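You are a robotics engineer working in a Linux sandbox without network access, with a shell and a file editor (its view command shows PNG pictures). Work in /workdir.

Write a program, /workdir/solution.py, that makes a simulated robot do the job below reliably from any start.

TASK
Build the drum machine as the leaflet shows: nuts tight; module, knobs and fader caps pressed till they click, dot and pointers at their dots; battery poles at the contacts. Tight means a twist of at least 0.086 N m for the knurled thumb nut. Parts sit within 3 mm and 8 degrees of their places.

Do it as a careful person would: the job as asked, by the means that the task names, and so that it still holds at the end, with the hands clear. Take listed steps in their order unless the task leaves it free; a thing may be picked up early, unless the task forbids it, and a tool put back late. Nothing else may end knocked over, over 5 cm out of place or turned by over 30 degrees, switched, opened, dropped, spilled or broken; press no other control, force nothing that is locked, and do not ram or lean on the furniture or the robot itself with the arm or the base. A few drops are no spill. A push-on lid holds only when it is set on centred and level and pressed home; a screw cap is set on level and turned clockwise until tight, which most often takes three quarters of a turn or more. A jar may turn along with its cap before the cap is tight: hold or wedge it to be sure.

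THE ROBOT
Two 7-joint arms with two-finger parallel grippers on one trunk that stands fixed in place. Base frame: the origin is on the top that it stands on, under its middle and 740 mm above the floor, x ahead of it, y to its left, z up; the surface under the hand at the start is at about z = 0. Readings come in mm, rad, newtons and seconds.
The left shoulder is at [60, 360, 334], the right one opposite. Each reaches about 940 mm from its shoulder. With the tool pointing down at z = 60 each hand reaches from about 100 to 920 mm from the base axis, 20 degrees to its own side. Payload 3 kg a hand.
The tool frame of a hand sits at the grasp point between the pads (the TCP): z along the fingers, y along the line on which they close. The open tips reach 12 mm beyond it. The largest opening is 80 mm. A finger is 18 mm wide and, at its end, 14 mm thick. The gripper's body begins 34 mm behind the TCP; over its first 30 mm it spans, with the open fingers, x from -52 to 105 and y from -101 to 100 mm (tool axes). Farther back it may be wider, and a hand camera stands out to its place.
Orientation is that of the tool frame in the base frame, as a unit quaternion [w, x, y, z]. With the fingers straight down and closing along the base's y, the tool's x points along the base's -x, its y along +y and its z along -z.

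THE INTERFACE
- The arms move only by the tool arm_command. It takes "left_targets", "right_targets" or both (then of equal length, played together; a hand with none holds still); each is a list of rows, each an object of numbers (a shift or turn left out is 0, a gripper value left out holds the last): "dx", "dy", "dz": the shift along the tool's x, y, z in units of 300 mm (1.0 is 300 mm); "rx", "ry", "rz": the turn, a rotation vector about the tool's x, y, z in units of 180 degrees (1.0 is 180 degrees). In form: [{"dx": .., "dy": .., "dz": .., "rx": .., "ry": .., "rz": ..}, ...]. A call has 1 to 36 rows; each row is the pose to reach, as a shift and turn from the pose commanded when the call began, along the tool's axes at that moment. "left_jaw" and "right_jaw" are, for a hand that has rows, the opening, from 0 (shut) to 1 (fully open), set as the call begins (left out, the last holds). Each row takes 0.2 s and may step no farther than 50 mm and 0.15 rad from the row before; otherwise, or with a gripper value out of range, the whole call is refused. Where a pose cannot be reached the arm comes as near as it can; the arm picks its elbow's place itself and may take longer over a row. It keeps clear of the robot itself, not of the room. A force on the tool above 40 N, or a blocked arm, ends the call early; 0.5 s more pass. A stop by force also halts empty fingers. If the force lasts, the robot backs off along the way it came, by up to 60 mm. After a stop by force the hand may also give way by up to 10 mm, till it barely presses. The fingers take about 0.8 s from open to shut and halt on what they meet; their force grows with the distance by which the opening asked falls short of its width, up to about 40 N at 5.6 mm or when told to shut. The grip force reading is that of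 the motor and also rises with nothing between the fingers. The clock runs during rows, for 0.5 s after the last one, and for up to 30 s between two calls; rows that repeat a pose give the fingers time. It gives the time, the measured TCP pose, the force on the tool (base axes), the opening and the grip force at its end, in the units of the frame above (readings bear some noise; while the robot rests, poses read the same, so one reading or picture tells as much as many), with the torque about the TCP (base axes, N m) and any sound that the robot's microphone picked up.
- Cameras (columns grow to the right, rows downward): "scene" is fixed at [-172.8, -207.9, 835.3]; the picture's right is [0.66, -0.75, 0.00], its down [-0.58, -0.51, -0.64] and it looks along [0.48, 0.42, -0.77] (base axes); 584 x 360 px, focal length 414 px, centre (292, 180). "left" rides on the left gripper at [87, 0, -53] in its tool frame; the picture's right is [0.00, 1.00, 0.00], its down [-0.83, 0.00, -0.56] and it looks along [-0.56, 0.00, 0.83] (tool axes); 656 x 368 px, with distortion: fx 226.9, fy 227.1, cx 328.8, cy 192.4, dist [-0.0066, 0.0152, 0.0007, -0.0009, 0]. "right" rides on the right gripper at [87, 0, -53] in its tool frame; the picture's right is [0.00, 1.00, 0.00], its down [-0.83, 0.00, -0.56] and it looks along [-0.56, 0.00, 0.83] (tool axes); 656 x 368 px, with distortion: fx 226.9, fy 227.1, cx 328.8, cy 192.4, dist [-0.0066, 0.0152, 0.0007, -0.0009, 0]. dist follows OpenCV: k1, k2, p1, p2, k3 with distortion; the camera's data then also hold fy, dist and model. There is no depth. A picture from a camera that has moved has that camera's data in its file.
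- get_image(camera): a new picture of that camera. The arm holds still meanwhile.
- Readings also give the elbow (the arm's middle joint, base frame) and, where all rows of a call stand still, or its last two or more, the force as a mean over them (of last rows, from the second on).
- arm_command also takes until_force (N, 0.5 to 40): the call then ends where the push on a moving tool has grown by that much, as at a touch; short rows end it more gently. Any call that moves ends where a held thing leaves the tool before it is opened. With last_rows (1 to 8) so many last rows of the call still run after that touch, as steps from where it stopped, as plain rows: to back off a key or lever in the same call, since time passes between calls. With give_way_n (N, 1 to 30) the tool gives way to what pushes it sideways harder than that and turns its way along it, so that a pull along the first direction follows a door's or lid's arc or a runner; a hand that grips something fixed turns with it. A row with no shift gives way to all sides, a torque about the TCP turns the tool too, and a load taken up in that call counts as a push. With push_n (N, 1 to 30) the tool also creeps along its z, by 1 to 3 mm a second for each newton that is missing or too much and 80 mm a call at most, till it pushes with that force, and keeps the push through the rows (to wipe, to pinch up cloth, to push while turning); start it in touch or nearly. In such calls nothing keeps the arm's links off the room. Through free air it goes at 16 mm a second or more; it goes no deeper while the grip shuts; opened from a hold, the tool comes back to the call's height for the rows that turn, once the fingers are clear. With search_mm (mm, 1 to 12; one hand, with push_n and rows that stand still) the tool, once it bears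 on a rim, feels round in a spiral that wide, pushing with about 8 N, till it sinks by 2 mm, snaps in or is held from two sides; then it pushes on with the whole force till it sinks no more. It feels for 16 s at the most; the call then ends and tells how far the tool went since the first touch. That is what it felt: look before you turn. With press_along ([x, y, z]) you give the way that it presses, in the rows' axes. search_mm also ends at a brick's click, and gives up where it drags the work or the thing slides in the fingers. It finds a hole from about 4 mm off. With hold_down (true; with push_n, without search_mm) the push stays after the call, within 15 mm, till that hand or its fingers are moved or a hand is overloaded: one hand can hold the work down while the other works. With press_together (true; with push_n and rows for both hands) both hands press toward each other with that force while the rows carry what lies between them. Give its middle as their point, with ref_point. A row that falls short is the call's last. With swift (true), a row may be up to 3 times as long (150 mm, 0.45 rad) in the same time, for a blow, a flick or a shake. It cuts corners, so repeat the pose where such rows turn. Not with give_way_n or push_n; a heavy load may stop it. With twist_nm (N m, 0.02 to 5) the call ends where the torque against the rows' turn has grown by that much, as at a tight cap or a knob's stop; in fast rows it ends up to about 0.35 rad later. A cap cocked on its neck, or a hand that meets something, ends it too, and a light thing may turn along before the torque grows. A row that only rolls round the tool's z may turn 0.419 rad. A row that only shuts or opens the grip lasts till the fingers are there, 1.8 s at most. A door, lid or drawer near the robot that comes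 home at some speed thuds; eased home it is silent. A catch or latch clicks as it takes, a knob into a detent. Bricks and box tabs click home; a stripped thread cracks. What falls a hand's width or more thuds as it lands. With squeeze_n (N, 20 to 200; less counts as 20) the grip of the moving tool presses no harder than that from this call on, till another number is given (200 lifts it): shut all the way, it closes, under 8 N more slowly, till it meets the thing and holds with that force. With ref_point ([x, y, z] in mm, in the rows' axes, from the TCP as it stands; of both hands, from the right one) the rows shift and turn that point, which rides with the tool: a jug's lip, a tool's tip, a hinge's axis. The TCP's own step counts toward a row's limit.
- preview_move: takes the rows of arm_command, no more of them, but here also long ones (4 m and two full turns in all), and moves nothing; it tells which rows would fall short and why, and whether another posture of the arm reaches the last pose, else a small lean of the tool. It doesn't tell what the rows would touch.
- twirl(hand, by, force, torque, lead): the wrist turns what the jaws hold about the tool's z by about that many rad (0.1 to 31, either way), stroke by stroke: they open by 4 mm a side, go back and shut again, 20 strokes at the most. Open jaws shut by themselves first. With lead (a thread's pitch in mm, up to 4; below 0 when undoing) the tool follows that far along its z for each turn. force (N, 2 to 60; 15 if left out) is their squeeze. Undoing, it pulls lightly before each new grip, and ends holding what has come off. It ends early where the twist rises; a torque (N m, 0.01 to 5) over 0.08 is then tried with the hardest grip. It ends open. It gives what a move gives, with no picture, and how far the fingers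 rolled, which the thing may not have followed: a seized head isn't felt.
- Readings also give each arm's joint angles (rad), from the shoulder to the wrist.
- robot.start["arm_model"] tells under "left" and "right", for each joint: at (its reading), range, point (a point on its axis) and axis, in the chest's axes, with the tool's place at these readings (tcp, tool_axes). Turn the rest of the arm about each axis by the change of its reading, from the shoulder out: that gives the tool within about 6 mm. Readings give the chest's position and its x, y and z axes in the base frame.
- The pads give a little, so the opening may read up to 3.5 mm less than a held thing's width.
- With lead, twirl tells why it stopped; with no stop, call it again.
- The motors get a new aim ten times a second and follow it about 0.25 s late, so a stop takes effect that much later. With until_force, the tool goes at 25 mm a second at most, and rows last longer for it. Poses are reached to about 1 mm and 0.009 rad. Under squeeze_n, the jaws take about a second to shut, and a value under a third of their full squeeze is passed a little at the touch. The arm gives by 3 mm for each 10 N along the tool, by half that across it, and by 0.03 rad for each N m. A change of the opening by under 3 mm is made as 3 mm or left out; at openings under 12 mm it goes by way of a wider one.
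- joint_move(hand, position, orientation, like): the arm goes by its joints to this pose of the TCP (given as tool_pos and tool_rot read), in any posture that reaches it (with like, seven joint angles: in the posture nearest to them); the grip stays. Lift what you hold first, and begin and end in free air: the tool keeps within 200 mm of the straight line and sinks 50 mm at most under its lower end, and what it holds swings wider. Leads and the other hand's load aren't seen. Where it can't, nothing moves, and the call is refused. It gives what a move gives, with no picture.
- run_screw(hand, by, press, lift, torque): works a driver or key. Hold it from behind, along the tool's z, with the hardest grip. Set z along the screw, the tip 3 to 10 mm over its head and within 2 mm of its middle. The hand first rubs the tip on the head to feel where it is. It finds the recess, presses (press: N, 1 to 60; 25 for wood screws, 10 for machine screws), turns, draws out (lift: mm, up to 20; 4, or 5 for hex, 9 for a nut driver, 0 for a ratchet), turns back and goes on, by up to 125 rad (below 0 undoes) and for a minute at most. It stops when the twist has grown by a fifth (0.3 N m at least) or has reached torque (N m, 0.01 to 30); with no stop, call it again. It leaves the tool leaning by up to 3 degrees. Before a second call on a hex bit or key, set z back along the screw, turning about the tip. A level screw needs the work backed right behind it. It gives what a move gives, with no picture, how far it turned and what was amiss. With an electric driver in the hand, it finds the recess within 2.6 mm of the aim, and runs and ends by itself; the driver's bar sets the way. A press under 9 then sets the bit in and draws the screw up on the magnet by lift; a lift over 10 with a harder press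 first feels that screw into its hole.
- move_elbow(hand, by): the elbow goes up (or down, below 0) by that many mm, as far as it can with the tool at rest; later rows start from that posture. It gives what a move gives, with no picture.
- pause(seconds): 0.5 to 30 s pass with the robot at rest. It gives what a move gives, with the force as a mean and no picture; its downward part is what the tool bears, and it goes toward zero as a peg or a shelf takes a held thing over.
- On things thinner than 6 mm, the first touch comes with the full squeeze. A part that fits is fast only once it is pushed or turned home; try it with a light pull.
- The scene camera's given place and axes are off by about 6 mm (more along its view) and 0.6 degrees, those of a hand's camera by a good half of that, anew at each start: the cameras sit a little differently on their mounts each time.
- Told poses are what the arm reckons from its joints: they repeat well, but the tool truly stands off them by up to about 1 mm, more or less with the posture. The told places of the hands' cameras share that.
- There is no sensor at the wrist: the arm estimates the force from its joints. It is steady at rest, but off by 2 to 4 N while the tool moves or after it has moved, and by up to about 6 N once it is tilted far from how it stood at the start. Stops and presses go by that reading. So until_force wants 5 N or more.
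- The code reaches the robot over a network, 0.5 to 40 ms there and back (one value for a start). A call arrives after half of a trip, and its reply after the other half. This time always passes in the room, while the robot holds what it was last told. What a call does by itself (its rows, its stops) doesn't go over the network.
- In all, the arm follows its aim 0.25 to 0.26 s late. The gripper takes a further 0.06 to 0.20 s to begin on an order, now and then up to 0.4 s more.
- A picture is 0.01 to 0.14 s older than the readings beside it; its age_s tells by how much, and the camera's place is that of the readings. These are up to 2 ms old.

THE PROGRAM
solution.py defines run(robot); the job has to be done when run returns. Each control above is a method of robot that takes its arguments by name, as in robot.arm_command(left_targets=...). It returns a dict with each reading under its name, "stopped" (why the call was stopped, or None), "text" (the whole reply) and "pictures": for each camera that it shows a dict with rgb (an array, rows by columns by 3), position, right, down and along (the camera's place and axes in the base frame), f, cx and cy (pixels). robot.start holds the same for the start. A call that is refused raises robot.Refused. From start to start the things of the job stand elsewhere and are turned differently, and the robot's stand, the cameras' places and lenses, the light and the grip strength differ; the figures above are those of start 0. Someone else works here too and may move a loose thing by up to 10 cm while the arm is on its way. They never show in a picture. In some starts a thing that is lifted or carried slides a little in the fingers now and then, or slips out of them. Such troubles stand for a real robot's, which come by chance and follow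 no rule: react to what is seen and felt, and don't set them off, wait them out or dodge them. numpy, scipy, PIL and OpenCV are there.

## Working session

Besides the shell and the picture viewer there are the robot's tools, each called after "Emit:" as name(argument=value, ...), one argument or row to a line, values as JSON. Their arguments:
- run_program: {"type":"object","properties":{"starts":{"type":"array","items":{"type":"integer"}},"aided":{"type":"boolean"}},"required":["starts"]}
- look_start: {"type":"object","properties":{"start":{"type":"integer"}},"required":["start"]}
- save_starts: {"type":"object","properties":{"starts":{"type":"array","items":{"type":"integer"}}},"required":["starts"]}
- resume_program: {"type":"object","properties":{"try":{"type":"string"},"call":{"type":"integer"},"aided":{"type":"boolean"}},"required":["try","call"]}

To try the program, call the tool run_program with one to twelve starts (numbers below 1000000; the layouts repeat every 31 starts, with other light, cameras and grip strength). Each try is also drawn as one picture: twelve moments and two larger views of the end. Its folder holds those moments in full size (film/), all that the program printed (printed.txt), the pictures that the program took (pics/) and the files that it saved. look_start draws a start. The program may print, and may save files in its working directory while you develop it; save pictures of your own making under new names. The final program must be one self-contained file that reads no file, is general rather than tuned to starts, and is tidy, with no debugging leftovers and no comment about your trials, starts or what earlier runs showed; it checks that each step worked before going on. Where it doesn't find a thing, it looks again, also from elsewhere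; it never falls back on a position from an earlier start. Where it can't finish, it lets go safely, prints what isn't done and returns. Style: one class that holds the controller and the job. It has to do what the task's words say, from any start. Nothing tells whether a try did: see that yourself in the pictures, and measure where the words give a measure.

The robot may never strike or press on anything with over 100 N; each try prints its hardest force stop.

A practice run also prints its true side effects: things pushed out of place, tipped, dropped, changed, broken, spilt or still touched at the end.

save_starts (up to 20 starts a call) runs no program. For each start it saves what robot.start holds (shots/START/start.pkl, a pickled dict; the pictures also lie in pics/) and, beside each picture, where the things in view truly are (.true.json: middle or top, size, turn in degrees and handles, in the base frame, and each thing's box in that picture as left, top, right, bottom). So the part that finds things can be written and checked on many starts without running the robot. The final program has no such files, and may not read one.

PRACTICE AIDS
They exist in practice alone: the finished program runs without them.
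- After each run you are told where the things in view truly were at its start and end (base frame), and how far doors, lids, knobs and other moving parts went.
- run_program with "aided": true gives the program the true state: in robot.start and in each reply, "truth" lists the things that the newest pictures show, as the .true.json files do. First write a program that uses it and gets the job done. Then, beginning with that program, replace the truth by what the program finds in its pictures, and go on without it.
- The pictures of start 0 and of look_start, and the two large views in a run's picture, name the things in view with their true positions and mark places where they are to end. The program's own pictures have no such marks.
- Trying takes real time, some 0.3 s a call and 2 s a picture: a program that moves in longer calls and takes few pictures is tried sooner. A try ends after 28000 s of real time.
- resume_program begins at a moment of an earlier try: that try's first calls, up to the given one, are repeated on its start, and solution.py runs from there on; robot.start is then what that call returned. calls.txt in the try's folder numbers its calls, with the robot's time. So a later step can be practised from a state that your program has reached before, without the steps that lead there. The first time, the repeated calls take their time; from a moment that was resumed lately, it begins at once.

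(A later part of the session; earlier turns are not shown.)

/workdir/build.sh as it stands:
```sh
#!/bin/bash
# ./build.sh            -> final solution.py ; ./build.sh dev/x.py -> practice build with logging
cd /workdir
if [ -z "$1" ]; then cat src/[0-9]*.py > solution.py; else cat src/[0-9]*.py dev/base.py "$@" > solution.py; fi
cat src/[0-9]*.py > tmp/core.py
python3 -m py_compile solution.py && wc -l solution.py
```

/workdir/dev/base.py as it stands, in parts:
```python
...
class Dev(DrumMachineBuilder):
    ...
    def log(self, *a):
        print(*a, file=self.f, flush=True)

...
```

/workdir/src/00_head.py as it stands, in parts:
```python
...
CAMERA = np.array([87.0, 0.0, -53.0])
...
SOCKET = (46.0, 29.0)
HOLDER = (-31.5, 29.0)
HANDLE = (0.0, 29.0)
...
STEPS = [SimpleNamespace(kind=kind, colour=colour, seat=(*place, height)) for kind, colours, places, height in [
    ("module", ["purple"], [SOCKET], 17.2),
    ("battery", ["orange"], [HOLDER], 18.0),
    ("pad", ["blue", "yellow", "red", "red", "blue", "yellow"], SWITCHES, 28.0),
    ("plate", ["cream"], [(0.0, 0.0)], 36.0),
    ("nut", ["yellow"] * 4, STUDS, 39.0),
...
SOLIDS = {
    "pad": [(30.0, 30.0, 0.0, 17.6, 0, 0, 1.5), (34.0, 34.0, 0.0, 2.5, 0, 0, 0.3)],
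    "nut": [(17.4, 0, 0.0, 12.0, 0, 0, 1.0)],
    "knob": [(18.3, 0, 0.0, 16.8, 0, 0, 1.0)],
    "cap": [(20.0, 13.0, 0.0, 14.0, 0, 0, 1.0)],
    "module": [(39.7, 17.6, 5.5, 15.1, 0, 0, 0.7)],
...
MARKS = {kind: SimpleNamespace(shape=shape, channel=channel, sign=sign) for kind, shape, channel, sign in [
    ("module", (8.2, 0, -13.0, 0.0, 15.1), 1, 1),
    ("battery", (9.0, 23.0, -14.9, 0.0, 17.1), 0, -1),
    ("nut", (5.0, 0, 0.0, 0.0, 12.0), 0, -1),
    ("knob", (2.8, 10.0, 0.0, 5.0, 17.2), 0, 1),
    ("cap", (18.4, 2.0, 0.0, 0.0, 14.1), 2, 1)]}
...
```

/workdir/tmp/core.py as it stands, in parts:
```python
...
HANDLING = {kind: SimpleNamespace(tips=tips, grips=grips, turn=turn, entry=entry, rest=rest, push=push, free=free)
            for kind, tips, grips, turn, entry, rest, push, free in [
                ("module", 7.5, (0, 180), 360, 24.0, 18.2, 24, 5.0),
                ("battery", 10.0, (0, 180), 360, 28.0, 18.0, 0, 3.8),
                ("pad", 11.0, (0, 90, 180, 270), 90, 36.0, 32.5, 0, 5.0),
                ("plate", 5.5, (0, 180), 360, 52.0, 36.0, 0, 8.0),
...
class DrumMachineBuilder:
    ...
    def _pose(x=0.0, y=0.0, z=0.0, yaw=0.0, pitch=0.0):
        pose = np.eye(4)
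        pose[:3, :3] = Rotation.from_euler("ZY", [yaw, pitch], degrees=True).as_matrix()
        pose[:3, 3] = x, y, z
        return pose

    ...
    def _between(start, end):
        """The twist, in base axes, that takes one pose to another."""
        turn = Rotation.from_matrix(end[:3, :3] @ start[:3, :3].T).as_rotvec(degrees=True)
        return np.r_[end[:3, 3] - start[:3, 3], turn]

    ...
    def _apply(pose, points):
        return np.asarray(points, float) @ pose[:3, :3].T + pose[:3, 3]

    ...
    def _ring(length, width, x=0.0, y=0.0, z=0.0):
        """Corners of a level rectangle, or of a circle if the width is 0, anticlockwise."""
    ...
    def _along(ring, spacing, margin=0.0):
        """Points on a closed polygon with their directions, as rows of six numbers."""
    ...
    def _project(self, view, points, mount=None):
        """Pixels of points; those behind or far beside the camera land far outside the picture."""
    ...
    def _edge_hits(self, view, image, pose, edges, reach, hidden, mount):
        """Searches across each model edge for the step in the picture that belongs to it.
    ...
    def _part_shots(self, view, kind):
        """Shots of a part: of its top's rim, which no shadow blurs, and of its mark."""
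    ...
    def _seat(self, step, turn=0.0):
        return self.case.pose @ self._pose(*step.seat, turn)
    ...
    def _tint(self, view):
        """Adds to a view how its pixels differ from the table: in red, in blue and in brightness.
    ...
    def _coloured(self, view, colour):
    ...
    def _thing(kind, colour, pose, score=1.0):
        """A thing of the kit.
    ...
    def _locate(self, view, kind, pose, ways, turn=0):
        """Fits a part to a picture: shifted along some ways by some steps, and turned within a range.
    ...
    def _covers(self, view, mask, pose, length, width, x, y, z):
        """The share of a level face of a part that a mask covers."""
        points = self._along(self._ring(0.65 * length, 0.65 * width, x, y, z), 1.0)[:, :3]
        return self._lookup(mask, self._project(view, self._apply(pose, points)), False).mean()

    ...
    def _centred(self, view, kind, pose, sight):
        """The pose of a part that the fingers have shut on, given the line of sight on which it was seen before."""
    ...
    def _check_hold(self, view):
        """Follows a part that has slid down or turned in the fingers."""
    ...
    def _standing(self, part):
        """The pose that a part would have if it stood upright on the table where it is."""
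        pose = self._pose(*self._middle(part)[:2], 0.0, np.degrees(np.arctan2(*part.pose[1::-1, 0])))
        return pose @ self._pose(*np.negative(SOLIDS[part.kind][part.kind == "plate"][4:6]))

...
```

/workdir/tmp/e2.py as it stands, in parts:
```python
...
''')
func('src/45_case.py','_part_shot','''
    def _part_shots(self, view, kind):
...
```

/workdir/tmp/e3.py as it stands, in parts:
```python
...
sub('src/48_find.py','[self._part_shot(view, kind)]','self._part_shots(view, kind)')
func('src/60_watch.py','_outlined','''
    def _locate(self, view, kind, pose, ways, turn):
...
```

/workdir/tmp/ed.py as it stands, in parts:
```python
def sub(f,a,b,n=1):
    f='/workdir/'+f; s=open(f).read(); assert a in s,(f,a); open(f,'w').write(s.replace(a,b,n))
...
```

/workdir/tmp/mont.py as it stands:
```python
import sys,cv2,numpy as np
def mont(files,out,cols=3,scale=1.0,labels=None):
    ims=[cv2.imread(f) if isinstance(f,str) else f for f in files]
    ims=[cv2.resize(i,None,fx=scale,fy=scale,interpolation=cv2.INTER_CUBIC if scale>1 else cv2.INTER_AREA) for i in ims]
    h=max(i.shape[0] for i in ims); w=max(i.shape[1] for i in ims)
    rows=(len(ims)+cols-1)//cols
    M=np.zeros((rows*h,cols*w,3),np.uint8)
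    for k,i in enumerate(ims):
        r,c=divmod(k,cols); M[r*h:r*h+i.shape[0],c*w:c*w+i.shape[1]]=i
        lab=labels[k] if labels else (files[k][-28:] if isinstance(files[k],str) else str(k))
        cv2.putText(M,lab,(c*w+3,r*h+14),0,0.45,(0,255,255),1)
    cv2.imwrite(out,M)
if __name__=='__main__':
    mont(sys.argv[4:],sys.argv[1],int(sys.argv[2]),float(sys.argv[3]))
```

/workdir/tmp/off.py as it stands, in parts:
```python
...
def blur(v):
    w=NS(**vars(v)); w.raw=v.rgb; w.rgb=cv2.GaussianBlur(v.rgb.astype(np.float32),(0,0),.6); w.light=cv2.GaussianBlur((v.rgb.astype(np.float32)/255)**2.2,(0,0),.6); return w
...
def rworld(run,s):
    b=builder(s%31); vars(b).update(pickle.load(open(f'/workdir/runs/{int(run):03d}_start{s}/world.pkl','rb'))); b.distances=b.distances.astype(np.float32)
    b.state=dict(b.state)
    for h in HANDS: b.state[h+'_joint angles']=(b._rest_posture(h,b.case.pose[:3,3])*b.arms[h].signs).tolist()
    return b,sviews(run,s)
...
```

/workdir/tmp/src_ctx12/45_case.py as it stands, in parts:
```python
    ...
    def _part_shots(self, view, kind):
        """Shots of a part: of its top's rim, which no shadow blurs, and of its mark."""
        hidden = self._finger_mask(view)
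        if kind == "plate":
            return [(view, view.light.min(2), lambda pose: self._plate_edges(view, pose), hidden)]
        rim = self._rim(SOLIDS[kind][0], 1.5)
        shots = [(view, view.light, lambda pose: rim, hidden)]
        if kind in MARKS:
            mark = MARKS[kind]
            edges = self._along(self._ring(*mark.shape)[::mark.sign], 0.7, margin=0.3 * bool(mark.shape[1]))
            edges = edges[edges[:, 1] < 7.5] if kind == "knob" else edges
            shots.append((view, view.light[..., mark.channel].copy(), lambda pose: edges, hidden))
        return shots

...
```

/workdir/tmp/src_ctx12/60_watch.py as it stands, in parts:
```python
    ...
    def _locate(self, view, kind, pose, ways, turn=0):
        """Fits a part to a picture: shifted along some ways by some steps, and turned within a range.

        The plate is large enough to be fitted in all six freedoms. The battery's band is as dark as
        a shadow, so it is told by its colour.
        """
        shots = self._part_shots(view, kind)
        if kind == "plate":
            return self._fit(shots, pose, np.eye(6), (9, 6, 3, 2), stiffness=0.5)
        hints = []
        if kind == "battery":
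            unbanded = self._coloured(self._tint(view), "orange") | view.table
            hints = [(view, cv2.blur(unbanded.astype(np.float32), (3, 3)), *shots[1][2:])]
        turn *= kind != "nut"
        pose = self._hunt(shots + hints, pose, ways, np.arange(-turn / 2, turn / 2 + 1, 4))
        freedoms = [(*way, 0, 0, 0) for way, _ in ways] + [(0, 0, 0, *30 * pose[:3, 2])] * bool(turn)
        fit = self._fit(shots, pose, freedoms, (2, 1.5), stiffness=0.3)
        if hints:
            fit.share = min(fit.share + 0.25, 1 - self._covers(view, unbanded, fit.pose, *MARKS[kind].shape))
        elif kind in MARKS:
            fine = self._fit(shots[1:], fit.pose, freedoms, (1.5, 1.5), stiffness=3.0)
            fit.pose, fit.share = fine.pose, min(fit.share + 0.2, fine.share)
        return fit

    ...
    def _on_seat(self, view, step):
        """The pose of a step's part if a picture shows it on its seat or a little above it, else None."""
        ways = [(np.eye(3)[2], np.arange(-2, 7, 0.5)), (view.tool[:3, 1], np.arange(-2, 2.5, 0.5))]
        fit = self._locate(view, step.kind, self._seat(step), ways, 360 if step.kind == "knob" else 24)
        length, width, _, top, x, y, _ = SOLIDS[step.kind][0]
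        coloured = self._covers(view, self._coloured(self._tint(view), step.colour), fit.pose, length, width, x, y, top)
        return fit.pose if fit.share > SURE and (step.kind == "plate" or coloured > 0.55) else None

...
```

```bash
cd /workdir && cat > tmp/t82.py <<'EOF'
import re,glob,sys,numpy as np,collections
np.set_printoptions(precision=2,suppress=True,linewidth=200)
D=collections.defaultdict(list); I=collections.defaultdict(list)
vec=lambda s:np.array(list(map(float,re.search(r'\[([^\]]*)\]',s)[1].split())))
for f in sorted(glob.glob('/workdir/runs/033_start*/log.txt')+glob.glob('/workdir/runs/0[4-9]*_start*/log.txt')):
    s=f.split('/')[-2].split('start')[1]; yaw=None; n=None
    if s=='78': continue
    L=open(f).read().split('\n')
    for i,l in enumerate(L):
        if l.startswith('CAL'): yaw=float(re.search(r' y(\S+)',l)[1])
        if l.startswith('STEP'): n=int(l.split()[1])
        if yaw is None: continue
        c,sn=np.cos(np.radians(yaw)),np.sin(np.radians(yaw)); R=np.array([[c,sn,0],[-sn,c,0],[0,0,1]])
        if 'ONSEAT' in l and 'None' not in l:
            k=l.split()[1]; D[k if k in('module','battery','pad','plate') else f'{k}{n}'].append(R@vec(l)[:3])
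        if 'INSERTED' in l and 'sank' in L[i-1] : I[l.split()[1]].append((s,n,(R@vec(l)[:3])[:2]))
for k,v in D.items():
    v=np.array(v); print(k,len(v),'median',np.median(v,0),'mad',np.median(np.abs(v-np.median(v,0)),0))
for k,v in I.items(): print(k,*[f'{s}/{n}{o}' for s,n,o in v])
print(np.array(D['battery']).T); print(np.array(D['module']).T)
EOF
python3 tmp/t82.py
```

```text
module 11 median [ 0.   -0.12 -0.58] mad [0.   0.01 0.13]
battery 15 median [ 0.    0.42 -0.26] mad [0.   0.53 0.9 ]
pad 71 median [-0.   -0.03  0.26] mad [0.   0.14 0.3 ]
plate 7 median [-0.19  0.27  0.14] mad [0.15 0.1  0.06]
nut9 7 median [ 0.12 -0.33  0.  ] mad [0.06 0.09 0.26]
nut10 7 median [ 0.19 -0.22  0.09] mad [0.13 0.3  0.13]
nut11 6 median [ 0.   -0.14 -0.28] mad [0.08 0.1  0.25]
nut12 5 median [ 0.19 -0.35 -0.19] mad [0.19 0.22 0.33]
knob13 5 median [ 0.11 -0.14 -0.03] mad [0.05 0.03 0.19]
knob14 5 median [ 0.28  0.03 -0.04] mad [0.07 0.23 0.12]
knob15 5 median [ 0.06  0.08 -0.07] mad [0.01 0.13 0.26]
knob16 6 median [0.25 0.26 0.11] mad [0.07 0.15 0.14]
cap17 5 median [ 0.32 -0.01  0.53] mad [0.37 0.   0.26]
cap18 5 median [ 0.   -0.39  0.07] mad [0.01 0.38 0.09]
battery 1/1[ 3.08 -0.54] 14/1[ 2.36 -0.09] 3/1[ 2.13 -0.03] 101/1[1.38 1.4 ] 117/1[-1.8   1.35] 119/1[ 0.15 -2.4 ] 121/1[-4.63  0.56] 121/1[-0.28 -1.32] 121/1[-0.46 -0.85]
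knob 14/13[0.95 0.91] 14/16[0.9 1. ] 88/13[0.42 0.24] 88/15[ 0.82 -0.53] 88/16[0.77 0.09] 119/14[ 0.09 -0.68] 119/15[0.78 0.78]
cap 14/17[0.22 1.77] 101/17[ 0.96 -0.79] 119/18[ 1.31 -1.16] 121/17[-0.16  1.82]
module 88/0[-1.56  0.15] 101/0[-1.24 -1.67] 119/0[ 1.34 -0.71]
nut 101/12[ 0.44 -0.33]
[[ 0.01 -0.   -0.   -0.    0.    0.   -0.    0.    0.01  0.    0.   -0.33  0.    0.   -0.02]
 [-0.64 -0.97 -0.42  0.42  1.15  0.66 -0.11  0.    1.03  1.14  0.19  0.34  0.48  0.45  1.13]
 [ 5.24 -3.7  -3.07  2.05 -2.21  0.64 -1.45 -1.25  0.37 -0.05 -0.11 -0.26  0.34 -0.29 -0.89]]
[[-0.    0.    0.    0.   -0.   -0.    0.   -0.    0.    0.    0.  ]
 [-0.17 -0.13 -0.12 -0.12 -0.11 -0.12 -0.13  0.03  0.16 -0.19 -0.1 ]
 [-0.58 -0.59 -0.45 -0.64  0.32 -0.61 -0.81  0.39  0.31 -0.7   0.49]]
```

```bash
cd /workdir/tmp && cat > t83.py <<'EOF'
from off import *
import re
vec=lambda s:np.array(list(map(float,re.search(r'\[([^\]]*)\]',s)[1].split())))
def cases(kind,runs=('040','041')):
    for f in sorted(sum((glob.glob(f'/workdir/runs/{r}_start*/log.txt') for r in runs),[])):
        r,s=f.split('/')[-2].split('_start'); L=open(f).read().split('\n')
        if s=='78': continue
        b,V=rworld(r,int(s))
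        for i,l in enumerate(L):
            m=re.match(r'\s+#\d+ pic (\d+) (\w+) (\w+) (\w+)',l)
            if m and m[4]==kind and m[3] in('hover','grasp','seat','verify','regrip'):
                fits=[]; j=i+1
                while j<len(L) and not re.match(r'\s+#',L[j]):
                    if L[j].startswith('    fit'): fits.append(L[j])
                    j+=1
                fits=[x for x in fits if x.split()[1]=='2']
                if not fits: continue
                x=fits[-1] if m[3] in('verify','regrip') else fits[0]
                v=V[int(m[1])]; b.mount[v.camera]=v.mount
                yield b,v,f'{s}:{m[1]} {m[3]}',b._pose(*vec(x),float(re.search(r' y(\S+)',x)[1])),float(x.split()[-1])
if __name__=='__main__':
  for b,v,name,pose,share in cases('battery'):
    out=[]
    for sh_ in b._part_shots(v,'battery'):
        E=sh_[2](pose); h=b._edge_hits(v,sh_[1],pose,E,3,sh_[3],None)
        P=b._apply(pose,E[:,:3]); N=np.c_[E[:,4],-E[:,3],0*E[:,0]]@pose[:3,:3].T
        p0=b._project(v,P); sc=((b._project(v,P+N)-p0)*h.out).sum(1); d=((h.pixels-p0)*h.out).sum(1)/sc
        sg=1 if len(out)==0 else -1
        row=''
        for nm,n in (('+x',(1,0)),('-x',(-1,0)),('+y',(0,1)),('-y',(0,-1))):
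            k=(np.c_[E[:,4],-E[:,3]]@n*sg>.9)&h.good
            row+=f" {nm} {sg*np.median(d[k]):5.1f}({k.sum():2d})" if k.sum()>3 else f" {nm}    -     "
        out.append(row)
    cam=b._apply(np.linalg.inv(pose),v.centre)
    print(f'{name:16s}',f'cam{cam[0]:4.0f},{cam[1]:3.0f}',share,'rim',out[0],'| band',out[1])
EOF
python3 t83.py
```

```text
86:24 hover      cam   7,-87 0.72 rim  +x   0.2(12) -x   0.1(10) +y   0.1(26) -y   0.2(26) | band  +x   1.5(32) -x   0.1(32) +y   0.3(11) -y   2.0(11)
86:25 hover      cam   4,-87 0.69 rim  +x   0.1(12) -x  -0.0(11) +y   0.1(26) -y   0.2(26) | band  +x   1.5(32) -x   0.0(29) +y   0.2(11) -y   2.1(11)
86:26 grasp      cam   1,-88 0.46 rim  +x    -      -x   0.0( 6) +y   0.1(26) -y  -0.9(23) | band  +x   1.2(26) -x   0.0(17) +y  -0.4(11) -y    -     
86:28 hover      cam  87,  1 0.59 rim  +x  -1.0(12) -x   0.3(12) +y   0.0(26) -y   0.2(26) | band  +x   1.3(32) -x   0.0(32) +y   1.0(11) -y   1.4(11)
86:29 grasp      cam  88,  1 0.76 rim  +x   0.3(12) -x   1.4(12) +y    -      -y    -      | band  +x   0.2(32) -x   0.5(32) +y    -      -y   0.1( 7)
86:30 seat       cam  87,  1 0.71 rim  +x  -0.7( 7) -x   1.1(12) +y    -      -y    -      | band  +x   0.2(32) -x   0.2(32) +y   1.3( 5) -y   0.1( 6)
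86:31 verify     cam  87, -0 0.5 rim  +x  -1.8(12) -x    -      +y   0.3(24) -y   0.3(24) | band  +x   0.1(32) -x    -      +y   0.0( 7) -y    -     
88:23 hover      cam  95,-12 0.75 rim  +x  -0.4(12) -x   0.4(12) +y   0.3(26) -y   0.2(26) | band  +x   1.1(32) -x  -0.0(32) +y   1.1(11) -y   0.8(11)
88:24 hover      cam -87,  1 0.59 rim  +x  -1.6(12) -x   1.6(12) +y   0.4(23) -y   0.0(26) | band  +x   0.0(32) -x   2.1(17) +y   1.6( 8) -y   0.2(10)
88:25 grasp      cam -87, -0 0.86 rim  +x  -0.3(12) -x  -0.9( 4) +y    -      -y    -      | band  +x   0.3(28) -x   0.1(24) +y    -      -y    -     
88:26 seat       cam -88, -1 0.65 rim  +x   0.4(12) -x  -0.7( 4) +y    -      -y    -      | band  +x   0.6(28) -x   0.3(17) +y    -      -y    -     
88:27 verify     cam -88, -2 0.69 rim  +x  -1.1(12) -x  -0.4(11) +y   0.1(24) -y   0.9(26) | band  +x   0.1(32) -x   0.1(21) +y  -0.1( 6) -y   1.9( 4)
90:25 hover      cam -84,  2 0.59 rim  +x  -1.5(12) -x   1.6(12) +y   0.5(26) -y   0.1(26) | band  +x   0.2(32) -x   2.1(19) +y   1.5( 9) -y  -0.0(10)
90:26 hover      cam  24, 85 0.64 rim  +x  -0.2(12) -x   0.1(10) +y   0.1(26) -y   0.2(26) | band  +x   0.9(32) -x   0.1(20) +y   1.4(11) -y  -0.1(10)
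90:27 grasp      cam  23, 85 0.7 rim  +x    -      -x   1.5(10) +y   0.4(25) -y   0.7(25) | band  +x   0.1(32) -x   0.1(22) +y    -      -y  -1.3( 4)
90:29 hover      cam -86,  2 0.6 rim  +x  -2.0(12) -x    -      +y   0.3(25) -y   0.1(25) | band  +x   0.0(32) -x    -      +y   1.4(10) -y   0.1( 8)
90:30 grasp      cam -87,  0 0.74 rim  +x  -0.7(12) -x   1.8( 9) +y    -      -y   1.1( 4) | band  +x   0.4(28) -x   0.0(16) +y    -      -y    -     
90:31 seat       cam -88, -1 0.54 rim  +x  -0.0(12) -x    -      +y    -      -y    -      | band  +x   0.0(28) -x   1.0(20) +y    -      -y    -     
90:32 verify     cam -88, -1 0.66 rim  +x  -1.4( 9) -x  -0.5( 8) +y   0.1(26) -y   1.4(26) | band  +x   0.0(32) -x   0.0(25) +y   0.0( 9) -y    -     
101:25 hover     cam -83,  9 0.78 rim  +x  -1.5(12) -x  -0.3(12) +y   0.4(26) -y   0.2(26) | band  +x   0.1(32) -x   0.2(27) +y   0.8( 9) -y   0.6(11)
101:26 grasp     cam -87, -1 0.89 rim  +x  -0.0(12) -x  -0.6(12) +y    -      -y    -      | band  +x   0.4(28) -x   0.3(32) +y    -      -y    -     
101:27 seat      cam -87,  1 0.77 rim  +x  -0.1(12) -x   1.7(12) +y    -      -y    -      | band  +x   0.6(28) -x   0.1(14) +y    -      -y    -     
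101:28 verify    cam -86,  1 0.69 rim  +x  -1.6(11) -x   1.2(11) +y   0.2(23) -y   0.6(26) | band  +x  -0.1(32) -x  -0.1(25) +y  -0.0( 8) -y    -     
101:29 regrip    cam  87, -1 0.61 rim  +x  -1.6( 7) -x   1.0(12) +y   0.0(23) -y   0.3(26) | band  +x   0.1(32) -x    -      +y   0.2( 9) -y  -0.5( 7)
101:30 grasp     cam  87, -0 0.44 rim  +x  -0.6( 4) -x   2.3(12) +y   0.2( 5) -y    -      | band  +x   0.0(31) -x  -0.2( 5) +y   0.0(10) -y    -     
101:31 seat      cam  87, -1 0.74 rim  +x  -0.5( 5) -x   1.1(12) +y    -      -y    -      | band  +x   0.4(32) -x   0.2(32) +y   0.1(10) -y   1.2( 6)
101:32 verify    cam  88,  1 0.64 rim  +x  -1.4(12) -x   0.4(12) +y  -0.1(23) -y   0.4(26) | band  +x   0.1(32) -x    -      +y   0.1( 8) -y  -0.4(10)
117:26 hover     cam  -0,-86 0.67 rim  +x   0.2(12) -x  -0.0(12) +y   0.2(26) -y   0.3(26) | band  +x   1.5(32) -x   0.1(25) +y   0.2(11) -y   2.0(11)
117:27 hover     cam   2,-86 0.7 rim  +x   0.2(12) -x   0.0(12) +y   0.2(26) -y   0.3(26) | band  +x   1.5(32) -x   0.1(29) +y   0.4(11) -y   1.9(10)
117:28 grasp     cam  -1,-86 0.53 rim  +x    -      -x   1.2( 5) +y   0.3(26) -y  -1.4(22) | band  +x   0.0(32) -x   1.1(16) +y  -0.4(11) -y    -     
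117:30 hover     cam  88, -0 0.63 rim  +x  -0.4(12) -x   0.3(12) +y   0.1(26) -y   0.1(26) | band  +x   1.2(32) -x   0.1(32) +y   1.2(11) -y   1.2(11)
117:31 grasp     cam  87, -1 0.69 rim  +x   0.6(12) -x   1.7(12) +y    -      -y    -      | band  +x   0.2(31) -x   0.8(32) +y   0.2( 6) -y    -     
117:32 seat      cam  87, -1 0.72 rim  +x  -0.0( 6) -x   1.2(12) +y    -      -y    -      | band  +x   0.5(31) -x   0.3(32) +y    -      -y    -     
117:33 verify    cam  85,  1 0.51 rim  +x  -1.7(12) -x    -      +y   0.5(26) -y   0.4(24) | band  +x  -0.0(32) -x    -      +y   0.0( 5) -y    -     
119:25 hover     cam  95,  6 0.77 rim  +x  -0.7(12) -x   0.4(12) +y   0.4(26) -y   0.2(26) | band  +x   0.9(32) -x   0.0(32) +y   1.5(11) -y   0.7(11)
119:26 hover     cam -88,  1 0.59 rim  +x  -1.7(12) -x   1.5(11) +y   0.3(26) -y  -0.1(26) | band  +x   0.1(32) -x   2.2(28) +y   1.5( 6) -y   0.2( 9)
119:27 grasp     cam -87,  1 0.86 rim  +x  -0.3(12) -x  -0.5( 4) +y   0.5( 5) -y    -      | band  +x   0.1(29) -x   0.4(28) +y    -      -y    -     
119:28 seat      cam -87,  2 0.69 rim  +x  -0.6(12) -x  -0.7(11) +y    -      -y    -      | band  +x   0.6(29) -x   0.1(22) +y    -      -y    -     
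119:29 verify    cam -87, -2 0.71 rim  +x  -1.7(12) -x  -0.5(12) +y   0.1(25) -y   0.5(26) | band  +x   0.0(32) -x  -0.0(29) +y    -      -y    -     
121:25 hover     cam -81,  1 0.52 rim  +x   0.1(12) -x   0.0(12) +y  -0.1(26) -y   0.3(26) | band  +x   1.7(32) -x   0.5(32) +y   0.5( 9) -y   0.9(11)
121:26 hover     cam   3, 86 0.65 rim  +x  -0.2(12) -x  -0.0(10) +y   0.1(26) -y   0.1(26) | band  +x   1.1(32) -x   0.3(18) +y  -0.4(11) -y  -0.1( 8)
121:27 grasp     cam  -0, 86 0.54 rim  +x    -      -x    -      +y   0.3(25) -y   0.6(26) | band  +x   0.0(32) -x   0.6(12) +y    -      -y  -1.5(11)
121:29 hover     cam -85, -3 0.75 rim  +x   0.1(12) -x  -0.4(12) +y   0.1(26) -y   0.3(24) | band  +x   2.1(26) -x   0.1(32) +y   0.5(11) -y   0.5( 7)
121:30 grasp     cam -86, -1 0.59 rim  +x  -2.3(10) -x   0.3( 6) +y    -      -y    -      | band  +x  -0.0(25) -x  -0.0(13) +y    -      -y    -     
121:31 seat      cam -84, -1 0.36 rim  +x   2.6(12) -x   1.0(12) +y    -      -y    -      | band  +x   0.4(26) -x    -      +y    -      -y    -     
121:32 seat      cam -85, -0 0.46 rim  +x   2.5(10) -x    -      +y    -      -y    -      | band  +x  -0.0(26) -x   1.0(25) +y    -      -y    -     
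121:34 hover     cam -89, -1 0.77 rim  +x  -1.9(12) -x   1.9(12) +y   0.2(26) -y   0.3(26) | band  +x  -0.0(32) -x   2.4(19) +y   0.5(10) -y   1.0(10)
121:35 grasp     cam -86,  0 0.51 rim  +x   0.1(12) -x  -0.7(12) +y    -      -y    -      | band  +x   0.8(28) -x   0.1(31) +y    -      -y    -     
121:36 seat      cam -86,  1 0.13 rim  +x   0.6(12) -x   1.2(12) +y    -      -y    -      | band  +x   0.9(28) -x    -      +y    -      -y    -     
121:37 verify    cam -87, -1 0.63 rim  +x  -1.6(10) -x   1.6(12) +y   0.0(26) -y   1.4(25) | band  +x  -0.1(32) -x   2.1(21) +y  -0.0( 7) -y    -     
```

```bash
cd /workdir && sed -i 's/("battery", (9.0, 23.0, -14.9, 0.0, 17.1), 0, -1)/("battery", (10.5, 25.0, -14.15, 0.0, 17.1), 0, -1)/' src/00_head.py && ./build.sh && cd tmp && cat > t84.py <<'EOF'
from t83 import *
for b,v,name,pose,share in cases('battery'):
    tag=name.split()[1]
    if tag in('verify','regrip'):
        b.case.pose=v.case; step=STEPS[1]; seat=b._seat(step)
        f=b._locate(v,'battery',seat,[(seat[:3,0],np.arange(-4,4.5,.5)),(seat[:3,1],np.arange(-2,2.5,.5))],8)
        length, width, _, top, x, y, _ = SOLIDS['battery'][0]
        col=b._covers(v,b._coloured(b._tint(v),'orange'),f.pose,length,width,x,y,top)
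        print(name,b._apply(np.linalg.inv(v.case),f.pose[:3,3]),round(f.share,2),round(col,2),round(b._apply(np.linalg.inv(pose),v.centre)[0]))
    elif tag=='hover':
        p=b._thing('battery','orange',pose); f=b._locate(v,'battery',b._standing(p),[(way, np.arange(-13, 14)) for way in np.eye(3)[:2]],360)
        T=[t for t in v.truth if 'battery' in t['name']]
        print('    ',name,'old',share,'new',round(f.share,2),'moved',b._apply(np.linalg.inv(pose),f.pose[:3,3])[:2],'truth in part',T and b._apply(np.linalg.inv(f.pose),T[0]['centre'])[:2])
EOF
python3 t84.py
```

```text
2116 solution.py
     86:24 hover old 0.72 new 1.0 moved [-0.01 -0.31] truth in part [0.73 0.67]
     86:25 hover old 0.69 new 1.0 moved [ 0.02 -0.35] truth in part [0.7  0.81]
     86:28 hover old 0.59 new 1.0 moved [-0.22 -0.11] truth in part [-0.33 -0.85]
86:31 verify [-33.8  29.5  18. ] 0.78 0.78 87
     88:23 hover old 0.75 new 0.82 moved [-0.29  0.1 ] truth in part [0.93 0.26]
     88:24 hover old 0.59 new 1.0 moved [-1.75  0.35] truth in part [1.32 0.61]
88:27 verify [-33.71  27.21  18.  ] 0.85 0.74 -88
     90:25 hover old 0.59 new 1.0 moved [-1.55  0.3 ] truth in part [ 1.61 -0.9 ]
     90:26 hover old 0.64 new 1.0 moved [-0.44  0.11] truth in part [ 1.19 -1.24]
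     90:29 hover old 0.6 new 1.0 moved [-1.89  0.25] truth in part [ 1.67 -0.52]
90:32 verify [-34.06  29.03  18.  ] 0.85 0.78 -88
     101:25 hover old 0.78 new 1.0 moved [-1.53  0.13] truth in part [0.76 0.62]
101:28 verify [-33.67  28.71  18.  ] 0.92 0.56 -86
101:29 regrip [-33.77  28.45  18.  ] 0.88 0.76 87
101:32 verify [-32.63  29.98  18.  ] 0.92 0.73 88
     117:26 hover old 0.67 new 1.0 moved [ 0.01 -0.4 ] truth in part [0.9  0.37]
     117:27 hover old 0.7 new 1.0 moved [-0.03 -0.32] truth in part [0.81 0.63]
     117:30 hover old 0.63 new 1.0 moved [-0.24  0.02] truth in part [1.8 0.5]
117:33 verify [-32.54  29.06  18.  ] 0.75 0.7 85
     119:25 hover old 0.77 new 0.89 moved [-0.41  0.22] truth in part [ 1.85 -0.75]
     119:26 hover old 0.59 new 1.0 moved [-1.77  0.29] truth in part [2.69 0.06]
119:29 verify [-33.51  26.94  18.  ] 0.77 0.7 -87
     121:25 hover old 0.52 new 1.0 moved [-0.02 -0.16] truth in part [2.34 0.84]
     121:26 hover old 0.65 new 1.0 moved [-0.33  0.15] truth in part [1.96 0.39]
     121:29 hover old 0.75 new 1.0 moved [ 0.26 -0.11] truth in part [2.72 0.6 ]
     121:34 hover old 0.77 new 1.0 moved [-1.87 -0.14] truth in part [ 0.84 -0.1 ]
121:37 verify [-33.78  27.73  18.  ] 0.92 0.78 -87
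```

```bash
cd /workdir && python3 - <<'EOF'
import sys; sys.path.insert(0,'tmp')
from ed import *
help(sub) if False else None
print(open('tmp/ed.py').read())
EOF
```

```text
def sub(f,a,b,n=1):
    f='/workdir/'+f; s=open(f).read(); assert a in s,(f,a); open(f,'w').write(s.replace(a,b,n))
def func(f,name,new):
    """replaces a whole method"""
    import re
    f='/workdir/'+f; s=open(f).read()
    m=re.search(r'(    @\w+\n)?    def '+name+r'\(.*?(?=\n\n    (def |@|# ---)|\n*\Z)',s,re.S); assert m,(f,name)
    open(f,'w').write(s[:m.start()]+new.strip('\n')+s[m.end():])

def drop(f,name):
    import re
    f='/workdir/'+f; s=open(f).read()
    m=re.search(r'\n\n(    @\w+\n)?    def '+name+r'\(.*?(?=\n\n    (def |@|# ---)|\n*\Z)',s,re.S); assert m,(f,name)
    open(f,'w').write(s[:m.start()]+s[m.end():])
```

```bash
cd /workdir && python3 - <<'EOF'
import sys; sys.path.insert(0,'tmp')
from ed import *
sub('src/45_case.py','''            edges = edges[edges[:, 1] < 7.5] if kind == "knob" else edges
''','''            crisp = {"knob": edges[:, 1] < 7.5, "battery": edges[:, 0] > -9}
            edges = edges[crisp[kind]] if kind in crisp else edges
''')
sub('src/60_watch.py','''            hints = [(view, cv2.blur(unbanded.astype(np.float32), (3, 3)), *shots[1][2:])]
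''','''            band = self._along(self._ring(*MARKS[kind].shape)[::-1], 0.7)
            hints = [(view, cv2.blur(unbanded.astype(np.float32), (3, 3)), lambda pose: band, view.fingers)]
''')
sub('src/60_watch.py','fit.share = min(fit.share + 0.25, 1 -','fit.share = min(fit.share + 0.15, 1 -')
sub('src/60_watch.py','coloured > 0.55','coloured > 0.45')
sub('src/00_head.py','HOLDER = (-31.5, 29.0)','HOLDER = (-33.3, 29.0)')
EOF
./build.sh; cd tmp; python3 t84.py; cat > t85.py <<'EOF'
from t83 import *
# in-hand fits of the battery: z found along the line of sight after the new hover fit
last=None
for b,v,name,pose,share in cases('battery'):
    tag=name.split()[1]
    if tag=='hover':
        p=b._thing('battery','orange',pose); last=b._locate(v,'battery',b._standing(p),[(way, np.arange(-13, 14)) for way in np.eye(3)[:2]],360).pose; sight=last[:3,3]-b._apply(v.tool,CAMERA)
    if tag=='grasp' and last is not None and pose[2,3]<10:
        p=b._centred(v,'battery',last,sight); print(name,b._apply(np.linalg.inv(last),p[:3,3])); held=np.linalg.inv(v.tool)@p
    if tag=='seat':
        b.held[v.camera]=NS(thing=b._thing('battery','orange',p),pose=held.copy()); b._check_hold(v); print('    ',name,b._between(v.tool@held,v.tool@b.held[v.camera].pose)[:3]); b.held[v.camera]=None
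EOF
python3 t85.py
```

```text
2118 solution.py
     86:24 hover old 0.72 new 1.0 moved [ 0.04 -0.09] truth in part [0.67 0.47]
     86:25 hover old 0.69 new 1.0 moved [ 0.03 -0.06] truth in part [0.67 0.52]
     86:28 hover old 0.59 new 0.91 moved [-0.32 -0.16] truth in part [-0.23 -0.8 ]
86:31 verify [-33.82  29.68  18.  ] 0.96 0.78 87
     88:23 hover old 0.75 new 0.86 moved [-0.42  0.09] truth in part [1.06 0.28]
     88:24 hover old 0.59 new 1.0 moved [-1.47  0.25] truth in part [1.05 0.7 ]
88:27 verify [-33.71  28.02  18.  ] 1.0 0.76 -88
     90:25 hover old 0.59 new 1.0 moved [-1.33  0.2 ] truth in part [ 1.39 -0.82]
     90:26 hover old 0.64 new 1.0 moved [-0.47  0.01] truth in part [ 1.22 -1.15]
     90:29 hover old 0.6 new 1.0 moved [-1.6   0.16] truth in part [ 1.37 -0.45]
90:32 verify [-33.7   29.03  18.  ] 0.86 0.78 -88
     101:25 hover old 0.78 new 0.98 moved [-1.48  0.1 ] truth in part [0.71 0.65]
101:28 verify [-33.61  29.37  18.  ] 1.0 0.53 -86
101:29 regrip [-33.78  28.54  18.  ] 1.0 0.76 87
101:32 verify [-32.67  30.08  18.  ] 1.0 0.72 88
     117:26 hover old 0.67 new 1.0 moved [ 0.03 -0.17] truth in part [0.88 0.15]
     117:27 hover old 0.7 new 1.0 moved [-0.01 -0.1 ] truth in part [0.78 0.42]
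     117:30 hover old 0.63 new 1.0 moved [-0.33 -0.05] truth in part [1.89 0.56]
117:33 verify [-32.55  29.15  18.  ] 0.85 0.69 85
     119:25 hover old 0.77 new 0.93 moved [-0.58  0.13] truth in part [ 2.01 -0.66]
     119:26 hover old 0.59 new 0.98 moved [-1.49  0.19] truth in part [2.41 0.15]
119:29 verify [-33.22  28.45  18.  ] 1.0 0.76 -87
     121:25 hover old 0.52 new 1.0 moved [ 0.2  -0.32] truth in part [2.13 0.98]
     121:26 hover old 0.65 new 1.0 moved [-0.33  0.07] truth in part [1.97 0.46]
     121:29 hover old 0.75 new 1.0 moved [ 0.52 -0.06] truth in part [2.45 0.56]
     121:34 hover old 0.77 new 1.0 moved [-1.68 -0.11] truth in part [ 0.64 -0.13]
121:37 verify [-33.57  27.69  18.  ] 0.95 0.77 -87
86:26 grasp [ 1.95 -0.09  0.14]
86:29 grasp [ 0.17 -0.18  0.3 ]
     86:30 seat [ 0.37 -0.14  0.72]
88:25 grasp [ 0.26  0.12 -0.45]
     88:26 seat [0.17 0.02 0.07]
90:27 grasp [ 2.07 -0.02  0.85]
90:30 grasp [-0.12  0.82  0.19]
     90:31 seat [-0.01 -0.07 -0.59]
101:26 grasp [-0.07  0.39  0.12]
     101:27 seat [ 0.51 -0.01 -0.5 ]
     101:31 seat [0. 0. 0.]
117:28 grasp [ 2.   -0.67  1.12]
117:31 grasp [-0.03  0.22 -0.06]
     117:32 seat [ 0.27 -0.1  -0.55]
119:27 grasp [ 0.14 -0.38 -0.23]
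     119:28 seat [ 0.24  0.02 -2.77]
121:27 grasp [1.28 0.34 0.59]
121:30 grasp [-0.02 -0.65  0.02]
     121:31 seat [-0.03 -0.24  0.62]
     121:32 seat [0.   0.   0.67]
121:35 grasp [-0.5   0.7   0.87]
     121:36 seat [-0.01 -0.05  0.05]
```

```bash
cd /workdir/tmp && cat > t86.py <<'EOF'
from t83 import *
import collections
import t83
for kind in sys.argv[1:]:
  D=collections.defaultdict(list)
  src=open('t83.py').read()
  for b,v,name,pose,share in cases(kind):
    tag=name.split()[1]
    if tag!='hover': continue
    p=b._thing(kind,'orange',pose); shots=b._part_shots(v,kind); f=b._locate(v,kind,b._standing(p),[(way, np.arange(-4, 5)) for way in np.eye(3)[:2]],HANDLING[kind].turn); pose=f.pose
    out=[]
    for sh_ in shots:
        E=sh_[2](pose); h=b._edge_hits(v,sh_[1],pose,E,2,sh_[3],None)
        P=b._apply(pose,E[:,:3]); N=np.c_[E[:,4],-E[:,3],0*E[:,0]]@pose[:3,:3].T
        p0=b._project(v,P); sc=((b._project(v,P+N)-p0)*h.out).sum(1); d=((h.pixels-p0)*h.out).sum(1)/sc
        sg=1 if len(out)==0 else MARKS[kind].sign
        row=''
        for nm,n in (('+x',(1,0)),('-x',(-1,0)),('+y',(0,1)),('-y',(0,-1))):
            k=(np.c_[E[:,4],-E[:,3]]@n*sg>.8)&h.good
            row+=f" {nm} {sg*np.median(d[k]):4.1f}" if k.sum()>1 else f" {nm}    -"
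        out.append(row)
    cam=b._apply(np.linalg.inv(pose),v.centre)
    print(f'{name:14s}',f'cam{cam[0]:4.0f},{cam[1]:4.0f}',round(f.share,2),'rim',out[0],'| mark',out[-1])
EOF
python3 t86.py module cap
```

```text
86:16 hover    cam  21,  84 1.0 rim  +x  0.6 -x -0.2 +y  0.2 -y  0.3 | mark  +x -0.3 -x -0.2 +y -0.2 -y -0.3
86:17 hover    cam  22,  84 0.88 rim  +x  0.2 -x -0.1 +y  0.2 -y  0.2 | mark  +x -0.7 -x -0.2 +y -0.2 -y -0.5
86:20 hover    cam  87,   5 1.0 rim  +x  0.6 -x -0.4 +y  0.2 -y  0.2 | mark  +x -0.6 -x -0.1 +y -0.3 -y -0.3
88:16 hover    cam  -1,  86 1.0 rim  +x  0.5 -x -0.1 +y  0.5 -y  0.2 | mark  +x -0.3 -x -0.1 +y -0.1 -y -0.2
88:19 hover    cam -86,   1 1.0 rim  +x  0.4 -x -0.1 +y  0.1 -y  0.0 | mark  +x -0.3 -x -0.2 +y -0.3 -y -0.3
90:16 hover    cam   5,  87 1.0 rim  +x  0.4 -x -0.4 +y  0.3 -y  0.0 | mark  +x -0.3 -x -0.1 +y -0.2 -y -0.2
90:18 hover    cam -20, -83 1.0 rim  +x  0.5 -x -0.3 +y  0.1 -y  0.2 | mark  +x -0.4 -x -0.1 +y -0.3 -y -0.3
90:21 hover    cam -86,   3 1.0 rim  +x  0.2 -x -0.2 +y -0.2 -y -0.3 | mark  +x -0.2 -x -0.1 +y -0.2 -y -0.2
101:18 hover   cam 120,  -4 1.0 rim  +x  1.6 -x -0.4 +y  0.2 -y  0.1 | mark  +x -0.3 -x -0.2 +y -0.4 -y -0.4
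101:21 hover   cam  86,   1 1.0 rim  +x  1.0 -x -0.3 +y  0.1 -y  0.0 | mark  +x -0.5 -x -0.2 +y -0.3 -y -0.4
117:18 hover   cam   5, -47 1.0 rim  +x  0.5 -x -0.3 +y  0.0 -y  0.1 | mark  +x -0.3 -x -0.2 +y -0.2 -y -0.2
117:19 hover   cam  -1, -48 1.0 rim  +x  0.4 -x -0.1 +y  0.1 -y  0.1 | mark  +x -0.4 -x -0.2 +y -0.3 -y -0.2
117:22 hover   cam  86,   1 1.0 rim  +x  0.5 -x -0.6 +y  0.2 -y  0.2 | mark  +x -0.4 -x -0.2 +y -0.3 -y -0.3
119:18 hover   cam  12, 112 1.0 rim  +x  0.6 -x -0.1 +y  0.5 -y  0.3 | mark  +x -0.6 -x -0.2 +y -0.1 -y -0.1
119:21 hover   cam -86,   5 1.0 rim  +x -0.2 -x -0.1 +y -0.1 -y -0.2 | mark  +x -0.1 -x -0.1 +y -0.1 -y -0.2
121:18 hover   cam  -5,  86 1.0 rim  +x  0.5 -x -0.2 +y  0.3 -y  0.2 | mark  +x -0.4 -x -0.2 +y -0.2 -y -0.2
121:21 hover   cam  85,   1 1.0 rim  +x  0.9 -x -0.5 +y -0.1 -y  0.0 | mark  +x -0.4 -x -0.1 +y -0.3 -y -0.3
88:118 hover   cam   9,  86 1.0 rim  +x  0.0 -x -0.1 +y  0.2 -y -0.0 | mark  +x -0.3 -x -0.2 +y  0.0 -y  0.0
88:122 hover   cam -22, 110 1.0 rim  +x -0.1 -x -0.2 +y  0.4 -y -0.0 | mark  +x -0.3 -x -0.2 +y  0.2 -y  0.2
88:125 hover   cam  24,  87 1.0 rim  +x  0.1 -x -0.1 +y  0.2 -y -0.0 | mark  +x -0.3 -x -0.1 +y  0.1 -y  0.0
88:126 hover   cam  -0,  86 1.0 rim  +x -0.0 -x -0.1 +y  0.5 -y -0.1 | mark  +x -0.3 -x -0.2 +y  0.1 -y  0.2
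101:120 hover  cam   6,  86 1.0 rim  +x -0.1 -x -0.0 +y  0.0 -y -0.1 | mark  +x -0.1 -x -0.1 +y  0.1 -y  0.1
101:124 hover  cam  -5,  88 1.0 rim  +x -0.1 -x  0.0 +y  0.1 -y  0.1 | mark  +x -0.1 -x -0.2 +y  0.1 -y  0.1
119:160 hover  cam   9,  87 1.0 rim  +x  0.0 -x -0.0 +y  0.3 -y  0.1 | mark  +x -0.2 -x -0.2 +y  0.2 -y  0.2
119:164 hover  cam-120,  10 1.0 rim  +x  0.1 -x -0.0 +y  0.2 -y -0.0 | mark  +x -0.0 -x  0.1 +y  0.0 -y  0.1
119:167 hover  cam -88,   1 1.0 rim  +x  0.1 -x  0.0 +y  0.2 -y  0.1 | mark  +x -0.2 -x -0.2 +y  0.0 -y  0.0
121:138 hover  cam   1,  87 1.0 rim  +x  0.1 -x  0.0 +y  0.4 -y -0.0 | mark  +x -0.3 -x -0.2 +y -0.1 -y -0.0
121:142 hover  cam -86,   8 1.0 rim  +x -0.1 -x  0.1 +y  0.2 -y  0.1 | mark  +x -0.2 -x -0.3 +y -0.1 -y -0.1
121:143 hover  cam-114,   1 1.0 rim  +x -0.1 -x -0.0 +y  0.1 -y  0.0 | mark  +x -0.1 -x -0.1 +y -0.0 -y -0.0
121:146 hover  cam -87,  -2 1.0 rim  +x -0.1 -x  0.2 +y  0.3 -y -0.1 | mark  +x -0.1 -x -0.2 +y -0.2 -y -0.1
```

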